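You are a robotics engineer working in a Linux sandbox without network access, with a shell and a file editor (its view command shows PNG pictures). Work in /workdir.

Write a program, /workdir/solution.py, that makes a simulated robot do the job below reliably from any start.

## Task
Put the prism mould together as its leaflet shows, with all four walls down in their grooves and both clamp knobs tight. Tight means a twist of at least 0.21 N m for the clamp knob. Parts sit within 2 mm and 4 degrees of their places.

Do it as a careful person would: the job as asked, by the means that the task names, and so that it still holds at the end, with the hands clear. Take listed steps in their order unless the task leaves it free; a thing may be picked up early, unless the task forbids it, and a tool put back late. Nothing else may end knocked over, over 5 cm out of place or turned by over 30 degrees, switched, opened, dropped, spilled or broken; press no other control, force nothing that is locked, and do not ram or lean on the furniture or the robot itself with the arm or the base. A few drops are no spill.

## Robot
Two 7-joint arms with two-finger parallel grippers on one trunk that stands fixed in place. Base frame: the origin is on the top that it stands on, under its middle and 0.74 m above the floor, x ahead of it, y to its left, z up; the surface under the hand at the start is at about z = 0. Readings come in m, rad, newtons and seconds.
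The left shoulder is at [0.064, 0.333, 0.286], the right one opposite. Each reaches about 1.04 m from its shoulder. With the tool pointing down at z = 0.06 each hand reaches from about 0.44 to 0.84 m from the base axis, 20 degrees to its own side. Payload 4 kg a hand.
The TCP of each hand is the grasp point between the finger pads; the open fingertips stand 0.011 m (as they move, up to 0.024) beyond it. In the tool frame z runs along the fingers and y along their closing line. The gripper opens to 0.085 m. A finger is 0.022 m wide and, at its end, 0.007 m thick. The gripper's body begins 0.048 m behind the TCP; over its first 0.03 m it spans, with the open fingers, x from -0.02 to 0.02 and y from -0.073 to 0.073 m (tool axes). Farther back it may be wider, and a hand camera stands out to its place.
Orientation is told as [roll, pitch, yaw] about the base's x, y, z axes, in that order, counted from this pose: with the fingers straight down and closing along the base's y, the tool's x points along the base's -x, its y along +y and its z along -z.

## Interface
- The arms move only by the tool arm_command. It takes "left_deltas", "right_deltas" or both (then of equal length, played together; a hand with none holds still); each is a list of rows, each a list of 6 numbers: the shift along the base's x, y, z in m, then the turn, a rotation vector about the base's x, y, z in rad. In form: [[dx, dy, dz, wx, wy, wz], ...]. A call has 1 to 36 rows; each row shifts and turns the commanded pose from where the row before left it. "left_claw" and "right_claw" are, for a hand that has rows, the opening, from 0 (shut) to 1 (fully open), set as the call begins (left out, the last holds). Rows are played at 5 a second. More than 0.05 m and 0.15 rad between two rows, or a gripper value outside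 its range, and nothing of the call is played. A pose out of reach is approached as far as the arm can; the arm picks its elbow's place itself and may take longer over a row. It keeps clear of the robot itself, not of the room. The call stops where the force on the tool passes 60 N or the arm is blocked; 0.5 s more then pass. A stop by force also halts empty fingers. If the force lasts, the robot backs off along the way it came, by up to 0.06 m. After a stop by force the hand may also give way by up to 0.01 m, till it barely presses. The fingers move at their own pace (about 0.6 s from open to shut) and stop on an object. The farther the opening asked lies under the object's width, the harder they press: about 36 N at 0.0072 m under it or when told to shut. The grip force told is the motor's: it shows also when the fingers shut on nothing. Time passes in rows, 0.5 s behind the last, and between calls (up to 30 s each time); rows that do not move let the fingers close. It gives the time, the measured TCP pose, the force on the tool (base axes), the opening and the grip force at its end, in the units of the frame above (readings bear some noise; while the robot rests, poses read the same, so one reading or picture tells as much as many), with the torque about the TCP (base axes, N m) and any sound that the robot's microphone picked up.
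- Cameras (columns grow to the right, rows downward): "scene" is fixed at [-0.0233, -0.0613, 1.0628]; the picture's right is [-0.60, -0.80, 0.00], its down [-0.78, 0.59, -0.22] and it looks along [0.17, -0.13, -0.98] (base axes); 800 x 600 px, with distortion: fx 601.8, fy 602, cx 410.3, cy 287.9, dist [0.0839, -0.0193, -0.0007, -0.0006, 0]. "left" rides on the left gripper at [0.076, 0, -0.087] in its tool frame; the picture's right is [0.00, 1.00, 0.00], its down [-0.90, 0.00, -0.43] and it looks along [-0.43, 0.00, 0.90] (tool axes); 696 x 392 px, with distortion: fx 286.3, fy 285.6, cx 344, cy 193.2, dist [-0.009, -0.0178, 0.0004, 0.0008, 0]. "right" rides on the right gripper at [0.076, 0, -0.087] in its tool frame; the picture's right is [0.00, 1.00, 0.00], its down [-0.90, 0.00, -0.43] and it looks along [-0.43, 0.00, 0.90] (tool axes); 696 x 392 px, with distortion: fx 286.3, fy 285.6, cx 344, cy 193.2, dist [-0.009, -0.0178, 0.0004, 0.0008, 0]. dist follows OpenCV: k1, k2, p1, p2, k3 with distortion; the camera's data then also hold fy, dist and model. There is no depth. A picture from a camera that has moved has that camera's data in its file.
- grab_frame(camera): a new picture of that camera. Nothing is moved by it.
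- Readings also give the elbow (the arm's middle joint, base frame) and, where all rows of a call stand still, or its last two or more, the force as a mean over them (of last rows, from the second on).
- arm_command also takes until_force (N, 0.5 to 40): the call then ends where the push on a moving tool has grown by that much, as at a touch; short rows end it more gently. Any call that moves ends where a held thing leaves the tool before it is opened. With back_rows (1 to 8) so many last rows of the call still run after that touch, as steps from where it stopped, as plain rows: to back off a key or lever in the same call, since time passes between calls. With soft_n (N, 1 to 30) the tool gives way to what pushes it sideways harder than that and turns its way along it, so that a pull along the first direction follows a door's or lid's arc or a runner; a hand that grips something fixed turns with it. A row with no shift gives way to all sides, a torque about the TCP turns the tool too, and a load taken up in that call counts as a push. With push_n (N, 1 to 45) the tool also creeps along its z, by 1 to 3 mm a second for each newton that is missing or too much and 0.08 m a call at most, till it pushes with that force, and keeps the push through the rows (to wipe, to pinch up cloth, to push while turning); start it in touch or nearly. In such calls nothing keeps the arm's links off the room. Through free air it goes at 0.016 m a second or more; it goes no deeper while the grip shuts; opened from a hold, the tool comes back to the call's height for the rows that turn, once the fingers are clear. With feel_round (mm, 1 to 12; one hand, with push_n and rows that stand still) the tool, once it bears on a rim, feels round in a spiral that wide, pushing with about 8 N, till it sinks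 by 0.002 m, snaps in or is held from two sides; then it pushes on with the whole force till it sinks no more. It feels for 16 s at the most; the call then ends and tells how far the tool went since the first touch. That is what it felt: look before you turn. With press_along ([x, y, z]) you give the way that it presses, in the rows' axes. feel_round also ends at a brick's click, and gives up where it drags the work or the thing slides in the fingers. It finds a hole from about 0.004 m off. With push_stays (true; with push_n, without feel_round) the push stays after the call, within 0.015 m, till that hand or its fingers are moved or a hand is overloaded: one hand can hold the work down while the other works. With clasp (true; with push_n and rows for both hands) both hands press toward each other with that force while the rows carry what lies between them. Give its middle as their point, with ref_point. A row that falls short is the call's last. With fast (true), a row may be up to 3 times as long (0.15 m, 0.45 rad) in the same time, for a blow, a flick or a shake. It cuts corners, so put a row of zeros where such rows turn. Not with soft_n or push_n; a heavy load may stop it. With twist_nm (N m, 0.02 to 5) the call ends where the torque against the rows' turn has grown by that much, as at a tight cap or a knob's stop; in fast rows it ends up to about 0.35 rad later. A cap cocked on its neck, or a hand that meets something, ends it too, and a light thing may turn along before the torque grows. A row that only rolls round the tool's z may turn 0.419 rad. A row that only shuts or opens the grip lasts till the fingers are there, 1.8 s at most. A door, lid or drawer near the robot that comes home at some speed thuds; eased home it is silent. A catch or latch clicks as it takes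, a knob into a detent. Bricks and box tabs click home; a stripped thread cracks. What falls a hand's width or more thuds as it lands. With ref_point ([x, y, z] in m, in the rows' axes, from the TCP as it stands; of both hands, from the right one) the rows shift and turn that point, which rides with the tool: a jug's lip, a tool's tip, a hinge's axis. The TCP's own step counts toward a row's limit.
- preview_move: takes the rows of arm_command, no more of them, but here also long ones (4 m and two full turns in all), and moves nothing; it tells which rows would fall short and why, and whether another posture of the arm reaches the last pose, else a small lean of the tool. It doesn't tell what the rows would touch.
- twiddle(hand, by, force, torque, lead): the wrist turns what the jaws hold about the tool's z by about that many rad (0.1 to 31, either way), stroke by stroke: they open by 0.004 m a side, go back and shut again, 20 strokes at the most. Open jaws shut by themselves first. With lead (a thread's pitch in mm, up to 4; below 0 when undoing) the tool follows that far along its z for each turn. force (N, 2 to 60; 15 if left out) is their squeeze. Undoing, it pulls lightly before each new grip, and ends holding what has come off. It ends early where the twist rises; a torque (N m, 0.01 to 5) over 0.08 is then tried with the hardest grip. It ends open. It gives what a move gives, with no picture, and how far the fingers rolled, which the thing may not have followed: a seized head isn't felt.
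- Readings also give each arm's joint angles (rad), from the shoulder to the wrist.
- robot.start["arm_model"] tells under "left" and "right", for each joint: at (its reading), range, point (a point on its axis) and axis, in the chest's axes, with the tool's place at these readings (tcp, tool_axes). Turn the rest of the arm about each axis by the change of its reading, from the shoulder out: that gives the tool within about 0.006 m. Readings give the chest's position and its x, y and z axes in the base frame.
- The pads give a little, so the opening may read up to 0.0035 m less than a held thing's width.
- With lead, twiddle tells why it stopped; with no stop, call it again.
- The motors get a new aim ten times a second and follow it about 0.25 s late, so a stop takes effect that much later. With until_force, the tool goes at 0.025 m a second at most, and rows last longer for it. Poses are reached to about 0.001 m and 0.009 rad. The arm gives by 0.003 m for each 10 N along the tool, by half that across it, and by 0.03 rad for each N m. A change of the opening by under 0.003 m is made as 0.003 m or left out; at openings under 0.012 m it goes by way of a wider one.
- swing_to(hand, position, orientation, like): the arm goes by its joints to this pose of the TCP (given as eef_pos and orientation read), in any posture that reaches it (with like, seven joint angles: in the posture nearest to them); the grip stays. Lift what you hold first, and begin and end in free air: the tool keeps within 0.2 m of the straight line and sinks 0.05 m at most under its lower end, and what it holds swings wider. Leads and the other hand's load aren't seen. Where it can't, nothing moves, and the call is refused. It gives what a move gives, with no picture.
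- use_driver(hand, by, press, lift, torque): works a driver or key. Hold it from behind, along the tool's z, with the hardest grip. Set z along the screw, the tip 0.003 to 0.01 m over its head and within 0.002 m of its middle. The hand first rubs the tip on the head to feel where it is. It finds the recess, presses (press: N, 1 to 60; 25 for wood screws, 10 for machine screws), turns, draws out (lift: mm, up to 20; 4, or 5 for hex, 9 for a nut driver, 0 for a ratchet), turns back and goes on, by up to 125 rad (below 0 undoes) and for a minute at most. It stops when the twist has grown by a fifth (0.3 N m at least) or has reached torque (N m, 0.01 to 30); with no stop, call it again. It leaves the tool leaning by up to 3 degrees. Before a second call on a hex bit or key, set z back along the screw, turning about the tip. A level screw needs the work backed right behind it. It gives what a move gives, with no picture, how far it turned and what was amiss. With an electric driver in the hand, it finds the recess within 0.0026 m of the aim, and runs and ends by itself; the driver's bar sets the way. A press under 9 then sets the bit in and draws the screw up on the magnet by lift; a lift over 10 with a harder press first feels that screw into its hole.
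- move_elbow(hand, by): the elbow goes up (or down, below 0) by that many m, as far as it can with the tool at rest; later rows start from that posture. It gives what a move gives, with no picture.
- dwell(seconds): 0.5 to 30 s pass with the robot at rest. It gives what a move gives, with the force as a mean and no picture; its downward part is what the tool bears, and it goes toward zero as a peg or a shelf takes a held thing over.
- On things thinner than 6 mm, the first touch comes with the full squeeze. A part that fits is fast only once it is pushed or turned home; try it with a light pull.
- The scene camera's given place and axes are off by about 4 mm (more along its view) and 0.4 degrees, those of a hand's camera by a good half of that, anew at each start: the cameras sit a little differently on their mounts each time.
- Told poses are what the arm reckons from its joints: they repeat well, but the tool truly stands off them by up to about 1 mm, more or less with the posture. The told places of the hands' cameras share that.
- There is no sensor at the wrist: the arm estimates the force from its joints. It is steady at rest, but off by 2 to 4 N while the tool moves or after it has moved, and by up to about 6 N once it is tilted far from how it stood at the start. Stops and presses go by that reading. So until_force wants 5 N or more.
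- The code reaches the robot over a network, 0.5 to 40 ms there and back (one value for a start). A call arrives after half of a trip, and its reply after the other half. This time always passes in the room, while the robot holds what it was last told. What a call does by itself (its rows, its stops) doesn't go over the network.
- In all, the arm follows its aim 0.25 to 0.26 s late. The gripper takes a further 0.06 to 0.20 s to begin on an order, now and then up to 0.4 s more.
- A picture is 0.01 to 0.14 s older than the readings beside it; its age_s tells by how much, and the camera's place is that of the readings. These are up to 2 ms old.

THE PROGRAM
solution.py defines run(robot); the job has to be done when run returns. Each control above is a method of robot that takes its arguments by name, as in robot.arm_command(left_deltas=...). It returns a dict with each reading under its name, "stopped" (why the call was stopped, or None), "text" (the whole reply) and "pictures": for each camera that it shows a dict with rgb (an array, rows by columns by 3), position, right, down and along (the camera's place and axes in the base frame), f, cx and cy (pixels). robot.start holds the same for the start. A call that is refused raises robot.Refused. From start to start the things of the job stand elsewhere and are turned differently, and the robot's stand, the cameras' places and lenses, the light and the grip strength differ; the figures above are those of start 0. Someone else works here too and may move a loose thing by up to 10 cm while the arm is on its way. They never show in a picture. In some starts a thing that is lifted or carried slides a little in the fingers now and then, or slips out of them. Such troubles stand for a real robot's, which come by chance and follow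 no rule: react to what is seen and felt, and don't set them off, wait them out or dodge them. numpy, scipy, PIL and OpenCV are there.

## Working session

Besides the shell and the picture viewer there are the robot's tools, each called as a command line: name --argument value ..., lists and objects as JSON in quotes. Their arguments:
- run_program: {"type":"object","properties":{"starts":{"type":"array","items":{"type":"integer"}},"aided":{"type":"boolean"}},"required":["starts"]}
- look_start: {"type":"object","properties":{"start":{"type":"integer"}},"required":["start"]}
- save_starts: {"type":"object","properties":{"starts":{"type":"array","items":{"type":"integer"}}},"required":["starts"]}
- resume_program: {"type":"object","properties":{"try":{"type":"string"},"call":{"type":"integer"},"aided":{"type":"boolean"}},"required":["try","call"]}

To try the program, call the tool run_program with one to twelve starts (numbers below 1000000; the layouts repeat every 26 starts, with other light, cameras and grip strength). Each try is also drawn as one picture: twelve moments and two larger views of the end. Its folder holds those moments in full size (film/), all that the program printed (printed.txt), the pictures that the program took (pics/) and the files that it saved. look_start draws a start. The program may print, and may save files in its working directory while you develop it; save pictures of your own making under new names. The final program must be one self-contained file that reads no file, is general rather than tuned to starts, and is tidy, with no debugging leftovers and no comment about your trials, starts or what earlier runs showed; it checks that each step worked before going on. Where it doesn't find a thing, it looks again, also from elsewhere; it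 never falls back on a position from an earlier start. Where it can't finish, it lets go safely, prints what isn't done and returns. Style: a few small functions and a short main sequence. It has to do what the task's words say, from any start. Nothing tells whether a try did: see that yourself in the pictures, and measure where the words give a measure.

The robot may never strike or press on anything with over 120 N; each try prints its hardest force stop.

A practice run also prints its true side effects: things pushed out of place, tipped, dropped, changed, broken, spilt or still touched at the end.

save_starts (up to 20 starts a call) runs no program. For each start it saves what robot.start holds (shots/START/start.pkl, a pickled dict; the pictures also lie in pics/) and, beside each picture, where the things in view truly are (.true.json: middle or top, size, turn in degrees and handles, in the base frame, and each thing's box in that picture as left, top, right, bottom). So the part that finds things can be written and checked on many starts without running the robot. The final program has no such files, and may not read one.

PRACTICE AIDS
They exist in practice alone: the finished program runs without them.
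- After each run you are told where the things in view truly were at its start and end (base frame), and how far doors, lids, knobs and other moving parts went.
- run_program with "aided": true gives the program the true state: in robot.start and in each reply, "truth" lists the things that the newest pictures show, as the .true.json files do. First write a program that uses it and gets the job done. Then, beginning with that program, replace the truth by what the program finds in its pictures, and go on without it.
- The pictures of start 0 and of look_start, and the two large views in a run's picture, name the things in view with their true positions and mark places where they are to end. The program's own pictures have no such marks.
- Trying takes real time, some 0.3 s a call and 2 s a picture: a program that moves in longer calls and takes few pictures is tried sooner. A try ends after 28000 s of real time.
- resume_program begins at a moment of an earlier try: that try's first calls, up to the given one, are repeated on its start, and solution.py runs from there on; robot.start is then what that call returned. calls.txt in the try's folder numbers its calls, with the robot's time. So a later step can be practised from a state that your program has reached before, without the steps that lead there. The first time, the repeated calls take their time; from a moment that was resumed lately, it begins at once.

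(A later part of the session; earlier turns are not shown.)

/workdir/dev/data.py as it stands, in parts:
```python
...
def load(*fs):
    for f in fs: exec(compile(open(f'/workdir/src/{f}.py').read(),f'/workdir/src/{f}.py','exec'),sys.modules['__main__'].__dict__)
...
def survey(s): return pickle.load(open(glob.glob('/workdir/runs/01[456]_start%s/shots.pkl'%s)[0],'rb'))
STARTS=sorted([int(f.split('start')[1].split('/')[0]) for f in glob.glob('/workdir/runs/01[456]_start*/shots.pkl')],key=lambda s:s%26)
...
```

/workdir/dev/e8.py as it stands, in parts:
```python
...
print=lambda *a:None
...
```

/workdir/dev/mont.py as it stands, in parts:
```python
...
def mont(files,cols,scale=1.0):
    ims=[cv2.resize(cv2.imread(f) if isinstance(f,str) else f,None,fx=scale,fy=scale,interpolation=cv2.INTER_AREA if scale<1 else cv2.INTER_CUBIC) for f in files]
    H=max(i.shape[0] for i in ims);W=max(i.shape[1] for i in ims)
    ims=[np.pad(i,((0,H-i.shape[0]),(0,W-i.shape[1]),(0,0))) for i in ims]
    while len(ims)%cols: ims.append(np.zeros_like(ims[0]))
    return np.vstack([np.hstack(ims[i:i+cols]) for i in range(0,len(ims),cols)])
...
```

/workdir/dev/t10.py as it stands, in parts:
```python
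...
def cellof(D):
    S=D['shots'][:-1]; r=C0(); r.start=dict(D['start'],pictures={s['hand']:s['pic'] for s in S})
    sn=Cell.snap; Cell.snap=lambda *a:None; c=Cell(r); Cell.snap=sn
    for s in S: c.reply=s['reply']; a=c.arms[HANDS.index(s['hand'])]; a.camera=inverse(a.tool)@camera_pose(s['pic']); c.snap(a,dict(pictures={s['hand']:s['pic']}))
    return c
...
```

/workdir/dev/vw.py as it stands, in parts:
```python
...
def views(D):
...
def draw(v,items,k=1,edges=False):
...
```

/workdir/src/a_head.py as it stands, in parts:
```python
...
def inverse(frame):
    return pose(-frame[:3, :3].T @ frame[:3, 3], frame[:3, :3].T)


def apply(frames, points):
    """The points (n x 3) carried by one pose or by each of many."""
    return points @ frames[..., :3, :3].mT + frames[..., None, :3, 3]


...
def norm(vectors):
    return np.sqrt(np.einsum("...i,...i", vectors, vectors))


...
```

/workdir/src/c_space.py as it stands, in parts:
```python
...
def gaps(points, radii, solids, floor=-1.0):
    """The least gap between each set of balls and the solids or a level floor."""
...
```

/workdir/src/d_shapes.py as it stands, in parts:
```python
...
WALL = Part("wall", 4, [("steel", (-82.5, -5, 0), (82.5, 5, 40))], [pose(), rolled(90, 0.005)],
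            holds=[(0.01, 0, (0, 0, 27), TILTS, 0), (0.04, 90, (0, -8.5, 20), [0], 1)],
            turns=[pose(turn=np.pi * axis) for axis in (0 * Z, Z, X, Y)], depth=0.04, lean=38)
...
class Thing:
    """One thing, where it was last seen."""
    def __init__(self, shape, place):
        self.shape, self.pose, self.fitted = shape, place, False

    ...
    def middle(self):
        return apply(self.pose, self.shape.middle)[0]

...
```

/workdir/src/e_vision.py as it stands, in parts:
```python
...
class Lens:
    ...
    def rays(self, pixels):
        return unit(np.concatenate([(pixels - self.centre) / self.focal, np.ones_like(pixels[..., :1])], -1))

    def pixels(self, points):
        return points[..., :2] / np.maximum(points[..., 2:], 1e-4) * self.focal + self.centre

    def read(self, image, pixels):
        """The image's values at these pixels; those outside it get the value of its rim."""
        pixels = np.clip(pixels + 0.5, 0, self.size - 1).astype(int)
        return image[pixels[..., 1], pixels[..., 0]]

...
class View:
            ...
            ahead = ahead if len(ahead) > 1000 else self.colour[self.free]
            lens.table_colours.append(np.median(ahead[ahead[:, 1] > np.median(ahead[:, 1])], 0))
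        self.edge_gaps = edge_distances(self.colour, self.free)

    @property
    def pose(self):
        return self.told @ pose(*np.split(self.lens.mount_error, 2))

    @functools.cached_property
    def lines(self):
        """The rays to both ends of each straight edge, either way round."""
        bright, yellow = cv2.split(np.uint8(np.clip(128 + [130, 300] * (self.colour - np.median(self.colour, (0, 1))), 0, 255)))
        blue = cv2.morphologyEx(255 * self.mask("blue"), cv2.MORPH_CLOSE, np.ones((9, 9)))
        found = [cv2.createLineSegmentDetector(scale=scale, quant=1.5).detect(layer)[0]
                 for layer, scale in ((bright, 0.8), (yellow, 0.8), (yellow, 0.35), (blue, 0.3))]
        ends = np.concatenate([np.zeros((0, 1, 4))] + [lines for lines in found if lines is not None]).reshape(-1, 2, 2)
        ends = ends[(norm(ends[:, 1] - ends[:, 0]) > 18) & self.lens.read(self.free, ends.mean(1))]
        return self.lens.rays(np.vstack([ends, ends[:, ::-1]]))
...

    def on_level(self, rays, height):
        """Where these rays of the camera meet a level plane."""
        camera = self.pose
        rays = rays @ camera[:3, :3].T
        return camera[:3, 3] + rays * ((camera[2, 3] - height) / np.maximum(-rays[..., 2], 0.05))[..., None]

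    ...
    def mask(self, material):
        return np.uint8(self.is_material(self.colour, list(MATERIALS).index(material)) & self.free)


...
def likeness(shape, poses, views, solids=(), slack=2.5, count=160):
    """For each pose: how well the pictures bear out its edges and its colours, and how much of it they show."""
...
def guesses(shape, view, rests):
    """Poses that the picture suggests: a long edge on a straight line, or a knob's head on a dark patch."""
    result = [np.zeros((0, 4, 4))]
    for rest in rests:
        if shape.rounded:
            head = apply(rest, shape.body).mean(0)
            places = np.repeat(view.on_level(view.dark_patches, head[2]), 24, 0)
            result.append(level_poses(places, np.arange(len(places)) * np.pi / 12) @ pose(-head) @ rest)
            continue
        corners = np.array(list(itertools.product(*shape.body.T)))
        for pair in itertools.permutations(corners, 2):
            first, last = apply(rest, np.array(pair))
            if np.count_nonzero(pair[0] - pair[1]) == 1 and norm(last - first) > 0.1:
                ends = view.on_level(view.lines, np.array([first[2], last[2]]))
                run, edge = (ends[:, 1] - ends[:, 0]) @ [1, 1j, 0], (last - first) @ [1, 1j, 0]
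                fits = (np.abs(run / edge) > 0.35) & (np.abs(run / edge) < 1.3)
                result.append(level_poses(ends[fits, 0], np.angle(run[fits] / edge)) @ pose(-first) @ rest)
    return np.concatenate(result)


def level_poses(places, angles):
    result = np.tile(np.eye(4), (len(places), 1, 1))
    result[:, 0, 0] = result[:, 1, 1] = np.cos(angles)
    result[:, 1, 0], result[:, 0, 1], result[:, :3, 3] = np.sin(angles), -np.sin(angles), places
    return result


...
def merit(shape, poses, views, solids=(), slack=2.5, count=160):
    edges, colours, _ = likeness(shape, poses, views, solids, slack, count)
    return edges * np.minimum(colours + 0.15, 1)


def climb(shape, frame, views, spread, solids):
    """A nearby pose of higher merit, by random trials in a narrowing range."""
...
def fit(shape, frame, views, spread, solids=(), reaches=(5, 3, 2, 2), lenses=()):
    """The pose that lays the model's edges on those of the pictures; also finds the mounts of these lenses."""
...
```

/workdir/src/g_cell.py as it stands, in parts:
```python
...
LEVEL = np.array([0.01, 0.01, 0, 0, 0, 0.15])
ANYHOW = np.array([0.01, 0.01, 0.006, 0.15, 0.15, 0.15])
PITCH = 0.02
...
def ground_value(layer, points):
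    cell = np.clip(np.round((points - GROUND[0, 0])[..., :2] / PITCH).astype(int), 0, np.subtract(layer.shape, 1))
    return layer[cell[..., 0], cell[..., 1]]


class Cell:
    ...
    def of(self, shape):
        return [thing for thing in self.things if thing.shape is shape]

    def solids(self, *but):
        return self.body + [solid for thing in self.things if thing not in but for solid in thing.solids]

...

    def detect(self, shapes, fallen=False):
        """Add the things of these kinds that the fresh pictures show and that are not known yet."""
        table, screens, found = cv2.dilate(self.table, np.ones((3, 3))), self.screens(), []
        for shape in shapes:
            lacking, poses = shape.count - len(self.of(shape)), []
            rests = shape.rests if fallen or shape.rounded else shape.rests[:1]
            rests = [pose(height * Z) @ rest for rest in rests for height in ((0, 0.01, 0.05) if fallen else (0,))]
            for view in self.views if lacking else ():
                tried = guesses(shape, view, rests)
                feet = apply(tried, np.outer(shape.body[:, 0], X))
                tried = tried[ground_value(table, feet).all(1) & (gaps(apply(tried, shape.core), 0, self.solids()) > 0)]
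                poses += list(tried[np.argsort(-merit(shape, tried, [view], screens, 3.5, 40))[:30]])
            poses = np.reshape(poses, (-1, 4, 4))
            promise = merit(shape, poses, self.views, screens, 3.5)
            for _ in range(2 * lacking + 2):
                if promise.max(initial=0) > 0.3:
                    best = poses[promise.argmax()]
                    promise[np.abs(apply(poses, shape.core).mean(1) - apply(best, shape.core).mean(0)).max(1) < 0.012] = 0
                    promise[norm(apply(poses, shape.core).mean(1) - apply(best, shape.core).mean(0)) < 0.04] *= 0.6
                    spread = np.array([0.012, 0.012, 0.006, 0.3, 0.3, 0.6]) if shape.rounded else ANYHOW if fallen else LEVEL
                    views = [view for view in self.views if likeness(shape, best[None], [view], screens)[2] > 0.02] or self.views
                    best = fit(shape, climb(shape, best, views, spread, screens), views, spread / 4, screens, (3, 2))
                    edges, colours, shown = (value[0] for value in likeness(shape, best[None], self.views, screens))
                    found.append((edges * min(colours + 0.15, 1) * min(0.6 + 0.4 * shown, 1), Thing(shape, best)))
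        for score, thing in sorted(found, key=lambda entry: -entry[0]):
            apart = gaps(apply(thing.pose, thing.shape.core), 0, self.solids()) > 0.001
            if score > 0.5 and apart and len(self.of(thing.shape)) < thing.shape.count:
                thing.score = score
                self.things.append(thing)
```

```bash
cd /workdir/dev; export OMP_NUM_THREADS=1; python3 t13.py "[(32,'knob',[.4,-.69]),(34,'wall',[.26,.31]),(44,'knob',[.26,-.74]),(37,'plate',[.15,-.15]),(43,'wall',[.84,.11])]"; cat > t14.py <<'P'
from vw import *
args=sys.argv[1:]; sys.argv=sys.argv[:1]; exec(open('t10.py').read())
ims=[]
for s,P in eval(args[0]):
    c=cellof(survey(s)); P=np.array(P)
    w=[ground_value(v.covers,P) for v in c.views]
    for i in np.argsort(w)[::-1][:3]:
        v=c.views[i]; u=v.lens.pixels(apply(inverse(v.pose),P[None]))[0]*1.2; ims.append(cv2.getRectSubPix(draw(v,[],1.2),(230,200),tuple(u)))
cv2.imwrite('m2.png',mont(ims,6))
a,b=cv2.imread('m1.png'),cv2.imread('m2.png'); cv2.imwrite('m2.png',np.vstack([a,b]))
P
python3 t14.py "[(34,[.22,.13,.02]),(43,[-.08,.29,.02])]"
```

```text
32 knob true [0.23 0.31 1.6 ] guesses 55 best 0.45 d 0.016 fit [0.62 0.86 1.4 ] 0.007
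34 wall true [0.7  0.96 1.88] guesses 176 best 0.80 d 0.001 fit [0.74 0.96 1.86] 0.0
44 knob true [0.29 0.29 1.  ] guesses 1 best 0.15 d 9.000 fit [0.35 0.4  0.96] 0.033
37 plate true [0.74 0.96 0.84] guesses 6 best 0.14 d 0.011 fit [0.73 0.96 0.84] 0.001
43 wall true [0.77 0.9  0.77] guesses 170 best 0.84 d 0.001 fit [0.81 0.91 0.78] 0.001
```

View /workdir/dev/m2.png

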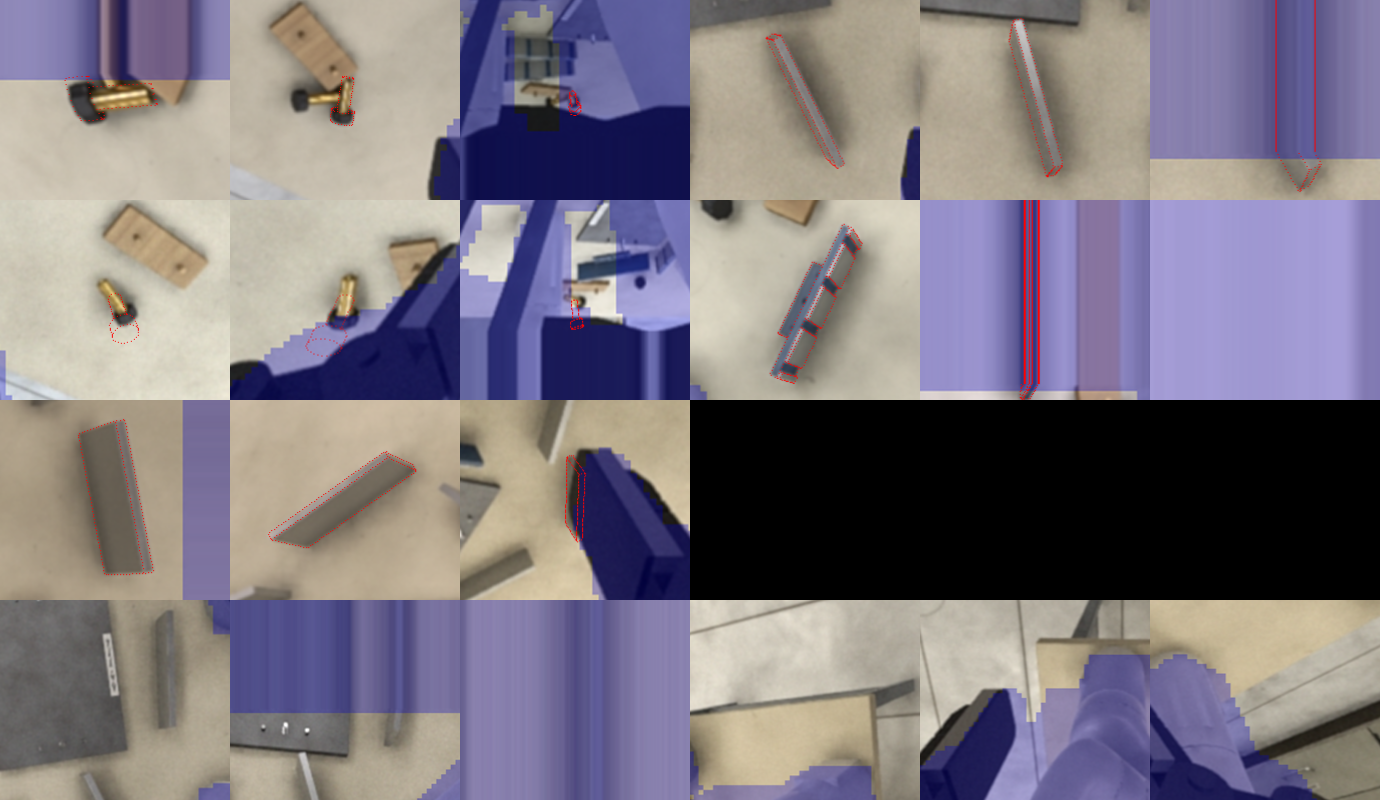

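```bash
cd /workdir/dev; export OMP_NUM_THREADS=1; cat > t15.py <<'P'
from vw import *
exec(open('t10.py').read())
for s in STARTS[::2]+[44]:
    c=cellof(survey(s))
    R={**pickle.load(open('det0.pkl','rb')),**pickle.load(open('det1.pkl','rb'))}
    out=[]
    for k,T in R[s][0]:
        if k=='knob':
            P=apply(T,np.array([[0,0,.054]]))
            for v in c.views:
                if ground_value(v.covers,P[0])>.4: out.append((v.lens.read(v.colour,v.lens.pixels(apply(inverse(v.pose),P)))[0]-np.median(v.lens.table_colours,0)).round(2).tolist())
    print(s,np.round(out,2).tolist().__repr__()[:0],' '.join('%.2f/%.2f'%tuple(o) for o in out))
P
python3 t15.py
```

```text
0  -0.85/-0.13 -0.90/-0.13 -1.16/-0.10 -1.03/-0.13
28  -1.23/-0.09 -1.26/-0.10 -1.11/-0.09 -1.00/0.08
30  -0.96/-0.10 -1.11/-0.09 -1.15/-0.15
32  -1.05/-0.12
34  -1.20/-0.13 -1.07/-0.13 -1.15/-0.14
36  -1.31/-0.08 -1.16/-0.11 -0.90/-0.14 -0.87/-0.11
38  -1.26/-0.10 -1.06/-0.04 -1.17/-0.14
40  -1.12/-0.13 -0.92/0.09 -1.11/-0.13
42  -1.47/-0.05 -1.04/-0.10 -1.11/-0.11
44  -1.23/-0.05 -1.15/-0.07
46  -1.16/-0.08 -0.85/-0.12 -1.19/-0.09 -1.10/-0.14 -1.12/-0.11
48  -1.10/-0.13 -1.14/0.10 -1.00/-0.12 -1.06/-0.13
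51  -0.99/-0.15 -1.06/-0.12 -1.16/-0.12 -1.02/-0.13
44  -1.23/-0.05 -1.15/-0.07
```

```bash
cd /workdir && python3 - <<'P'
s=open('src/e_vision.py').read()
a=s.index('    @functools.cached_property\n    def dark_patches'); b=s.index('    def on_level')
s=s[:a]+'''    def patches(self, material, beside):
        """The rays to the middles of those patches of one material that lie nearest to another."""
        depth = cv2.GaussianBlur(cv2.distanceTransform(self.mask(material), cv2.DIST_L2, 5), (0, 0), 1.5)
        peaks = np.argwhere((depth > 1.5) & (depth == cv2.dilate(depth, np.ones((11, 11)))))
        order = (cv2.distanceTransform(1 - self.mask(beside), cv2.DIST_L2, 3)[tuple(peaks.T)] + 5) / depth[tuple(peaks.T)]
        return self.lens.rays(peaks[order.argsort()[:14], ::-1])

'''+s[b:]
s=s.replace('''            head = apply(rest, shape.body).mean(0)
            places = np.repeat(view.on_level(view.dark_patches, head[2]), 24, 0)
            result.append(level_poses(places, np.arange(len(places)) * np.pi / 12) @ pose(-head) @ rest)
''','''            for middle, materials in zip(apply(rest, np.outer([0.054, 0.024], Z)), itertools.permutations(("black", "brass"))):
                places = np.repeat(view.on_level(view.patches(*materials), middle[2]), 18, 0)
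                result.append(level_poses(places, np.arange(len(places)) * np.pi / 9) @ pose(-middle) @ rest)
''').replace("a long edge on a straight line, or a knob's head on a dark patch","a long edge on a straight line, or a knob's head or sleeve on a patch")
open('src/e_vision.py','w').write(s)

s=open('src/g_cell.py').read()
s=s[:s.index('    def detect(')]+'''    def settle(self, thing, views, fallen=False):
        """Fit a thing's pose to the pictures, and note how well they bear it out."""
        shape, screens = thing.shape, self.screens(thing)
        spread = TUMBLED if fallen or shape.rounded else LEVEL
        views = [view for view in views if likeness(shape, thing.pose[None], [view], screens)[2] > 0.02] or views
        thing.pose = fit(shape, climb(shape, thing.pose, views, spread, screens), views, spread / 4, screens, (3, 2, 2))
        edges, colours, shown = np.ravel(likeness(shape, thing.pose[None], views, screens))
        thing.score = edges * min(colours + 0.15, 1) * min(0.6 + 0.5 * shown, 1)
        return thing

    def candidates(self, shape, fallen):
        """The likeliest places of things of one kind in the fresh pictures."""
        table, screens, poses = cv2.blur(np.float32(self.table), (5, 5)), self.screens(), []
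        rests = shape.rests if fallen or shape.rounded else shape.rests[:1]
        rests = [pose(height * Z) @ rest for rest in rests for height in ((0, 0.01, 0.05) if fallen else (0,))]
        for view in self.views:
            tried = guesses(shape, view, rests)
            feet = apply(tried, np.outer(shape.body[:, 0], X))
            tried = tried[(ground_value(table, feet) > 0.3).all(1) & (gaps(apply(tried, shape.core), 0, self.solids()) > 0)]
            poses += list(tried[np.argsort(-merit(shape, tried, [view], screens, 3.5, 40))[:40]])
        poses = np.reshape(poses, (-1, 4, 4))
        promise, cores = merit(shape, poses, self.views, screens, 3.5), apply(poses, shape.core)
        for _ in range(self.lacking(shape) + 5):
            if promise.max(initial=0) > 0.12:
                best = promise.argmax()
                thing = self.settle(Thing(shape, poses[best]), self.views, fallen)
                thing.score *= 0.6 + 0.4 * ground_value(table, thing.middle)
                promise *= np.clip(norm(cores - cores[best]).mean(1) / 0.04 - 0.2, 0, 1)
                promise[gaps(cores, 0, thing.solids) < 0.003] *= np.clip(2.5 - 4 * thing.score, 0, 0.7) if shape is WALL else 0.6
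                yield thing

    def detect(self, shapes, fallen=False):
        """Add the things of these kinds that the fresh pictures show and that are not known yet."""
        found = [thing for shape in shapes if self.lacking(shape) and self.views for thing in self.candidates(shape, fallen)]
        for thing in sorted(found, key=lambda thing: -thing.score):
            if thing.score > SURE and self.lacking(thing.shape) and gaps(apply(thing.pose, thing.shape.core), 0, self.solids()) > 0:
                self.things.append(thing)
'''
s=s.replace("ANYHOW = np.array([0.01, 0.01, 0.006, 0.15, 0.15, 0.15])","TUMBLED = np.array([0.012, 0.012, 0.006, 0.3, 0.3, 0.6])\nSURE = 0.47")
s=s.replace('''    def solids(self, *but):''','''    def lacking(self, shape):
        return shape.count - len(self.of(shape))

    def solids(self, *but):''')
open('src/g_cell.py','w').write(s)
s=open('src/d_shapes.py').read()
s=s.replace("self.shape, self.pose, self.fitted = shape, place, False","self.shape, self.pose, self.score, self.fitted = shape, place, 0.0, False").replace("apply(self.pose, self.shape.middle)[0]","apply(self.pose, self.shape.middle[None])[0]")
open('src/d_shapes.py','w').write(s)
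P
cd dev; export OMP_NUM_THREADS=1; (python3 t10.py 0 > o0.txt 2>&1 & python3 t10.py 1 > o1.txt 2>&1; wait); cat o0.txt o1.txt
```

```text
0 8 low 0.72 [] []
28 9 low 0.52 [] []
30 9 low 0.75 [] []
32 8 low 0.56 [] []
34 8 low 0.72 [] []
36 9 low 0.62 [] []
38 10 low 0.62 [] []
40 9 low 0.75 [] []
42 9 low 0.61 [] []
44 9 low 0.59 [] []
46 10 low 0.72 [] []
48 10 low 0.69 ['false wall 0.51 [ 0.49 -0.21  0.02] 0.379'] [('wall', [0.86, -0.13], 0.1)]
51 10 low 0.67 [] []
1 9 low 0.56 ['false block 0.84 [ 0.   -0.15  0.01] 9.000'] []
29 9 low 0.67 [] []
31 8 low 0.55 [] []
7 9 low 0.68 [] []
35 9 low 0.60 [] []
37 7 low 0.66 [] [('plate', [0.15, -0.15], 0.7), ('prism', [0.9, -0.35], 0.7)]
13 9 low 0.62 [] []
41 9 low 0.60 [] []
43 8 low 0.63 [] []
45 10 low 0.59 [] []
47 9 low 0.71 [] []
49 8 low 0.66 [] []
```

```bash
cd /workdir && cat runs/010_start10/printed.txt | cut -c1-420 | tail -22; cat runs/013_start10/printed.txt | cut -c1-420 | tail -12; tail -5 runs/013_start10/calls.txt
```

```text
   K [([0.336, 0.002, 0.041], -53.0, 1)]
line 65.9 [-0.64  0.24  0.4   3.52 -1.93  3.27] F [-0.6, -0.5, -5.2] M [0.2, 0.7, -0.17] w 0.0497 0.0 
   K [([0.336, 0.002, 0.041], -53.0, 0)]
swing 71.8 [-0.2 -0.3  0.   2.  -2.  -3. ] F [-0.7, 1.3, -1.8] M [-0.14, 0.06, -0.16] w 0.0497 0.0 
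line 73.3 [ 0.3 -0.2 -0.2  2.  -2.  -3. ] F [-0.4, 0.0, -0.6] M [-0.11, 0.04, -0.05] w 0.0497 0.1 
grip 75.2  F [-0.1, 0.3, -0.5] M [-0.14, 0.0, 0.01] w 0.0315 27.9 
line 76.8 [-0.1   0.2   0.2   1.99 -4.   -3.  ] F [-0.1, -0.7, -3.1] M [0.15, 0.02, -0.08] w 0.0315 27.7 
   K [([0.336, 0.002, 0.111], -53.0, 1)]
line 78.7 [-0.1  0.  -0.3  2.  -2.  -3. ] F [-0.7, -0.5, -1.0] M [0.2, -0.06, -0.15] w 0.0315 27.8 
line 80.0 [ 0.2  -0.3  -0.5   1.99 -4.   -3.  ] F [-0.7, 0.6, -0.2] M [-0.13, -0.06, -0.05] w 0.0315 27.9 
   K [([0.305, 0.085, 0.063], -53.0, 1)]
line 82.5 [ 0.3  0.2  7.5  2.  -2.  -3. ] F [-1.4, 0.3, -0.3] M [-0.02, -0.21, 0.03] w 0.0315 27.6 ['TOUCH']
   K [([0.305, 0.085, 0.055], -53.0, 0)]
tw 99.5 [  -0.4     0.6     6.9     3.72   -1.81 -905.  ] F [0.3, 0.5, -1.6] M [0.04, 0.13, -0.02] w 0.0471 0.1 ['fingers rolled: 3.002', 'strokes: 2']
['time: 99.5', 'chest position: [-0.0001, -0.0, 0.2859]', 'chest axes: [[1.0, 0.0, 0.0], [0.0, 1.0, 0.0], [0.0, 0.0, 1.0]]', 'fingers rolled: 3.002', 'strokes: 2'] None
   K [([0.305, 0.085, 0.054], 135.0, 0)]
tw 159.1 [    1.2      0.6      5.       6.5      4.67 -1082.98] F [0.0, 0.0, 0.3] M [0.09, 0.04, -0.17] w 0.0471 0.0 ['fingers rolled: 12.741', 'strokes: 5']
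['time: 159.1', 'chest position: [-0.0001, -0.0, 0.2859]', 'chest axes: [[1.0, 0.0, 0.0], [0.0, 1.0, 0.0], [0.0, 0.0, 1.0]]', 'fingers rolled: 12.741', 'strokes: 5'] None
   K [([0.305, 0.085, 0.051], 126.0, 0)]
tw 218.6 [    0.9      1.5      2.8      2.48   -10.1  -1087.02] F [-1.4, 0.8, -1.4] M [-0.09, -0.29, 0.04] w 0.0471 0.1 ['fingers rolled: 12.566', 'strokes: 5']
['time: 218.6', 'chest position: [-0.0001, -0.0, 0.2859]', 'chest axes: [[1.0, 0.0, 0.0], [0.0, 1.0, 0.0], [0.0, 0.0, 1.0]]', 'fingers rolled: 12.566', 'strokes: 5'] None
   K [([0.305, 0.085, 0.049], 127.0, 0)]
tw 0.5 320.9  F [-0.7, 0.3, 1.4] M [0.22, 0.17, -0.02] w 0.0444 0.0 ['fingers rolled: 3.002', 'strokes: 3']
   K [{'name': 'clamp knob', 'centre': [0.305, 0.085, 0.047], 'size': [0.032, 0.032, 0.062], 'yaw': -79.0, 'tilt': 0, 'foot_top_z': [0.016, 0.078]}]
tw 0.6 349.2  F [0.3, 0.4, -0.7] M [-0.04, 0.02, 0.06] w 0.0453 0.1 ['fingers rolled: 3.002', 'strokes: 3']
   K [{'name': 'clamp knob', 'centre': [0.305, 0.085, 0.047], 'size': [0.032, 0.032, 0.062], 'yaw': -79.0, 'tilt': 0, 'foot_top_z': [0.016, 0.078]}]
tw 0.8 377.1  F [-1.1, 0.8, 0.1] M [-0.12, -0.01, -0.19] w 0.0467 0.0 ['fingers rolled: 3.002', 'strokes: 3']
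   K [{'name': 'clamp knob', 'centre': [0.305, 0.085, 0.047], 'size': [0.032, 0.032, 0.062], 'yaw': -81.0, 'tilt': 0, 'foot_top_z': [0.016, 0.078]}]
tw 1.0 396.8  F [0.9, 1.0, -2.0] M [-0.16, 0.15, 0.09] w 0.0449 0.1 ['fingers rolled: 3.002', 'strokes: 2']
   K [{'name': 'clamp knob', 'centre': [0.305, 0.085, 0.047], 'size': [0.032, 0.032, 0.062], 'yaw': -81.0, 'tilt': 0, 'foot_top_z': [0.016, 0.078]}]
tw 1.4 421.3  F [1.0, 1.1, -0.7] M [-0.21, 0.1, -0.12] w 0.0455 0.2 ['fingers rolled: 3.002', 'strokes: 3']
   K [{'name': 'clamp knob', 'centre': [0.305, 0.085, 0.047], 'size': [0.032, 0.032, 0.062], 'yaw': -82.0, 'tilt': 0, 'foot_top_z': [0.016, 0.078]}]
tw 2.0 444.6  F [-0.1, 0.8, -2.0] M [-0.02, 0.07, -0.04] w 0.0444 0.0 ['fingers rolled: 1.012', 'strokes: 3', 'stopped: it turns too hard, or the strokes slip, at about 0.94 N m']
   K [{'name': 'clamp knob', 'centre': [0.305, 0.085, 0.047], 'size': [0.032, 0.032, 0.062], 'yaw': -82.0, 'tilt': 0, 'foot_top_z': [0.016, 0.078]}]
66 349.2 s twiddle
67 377.1 s twiddle
68 396.8 s twiddle
69 421.3 s twiddle
70 444.6 s twiddle
```

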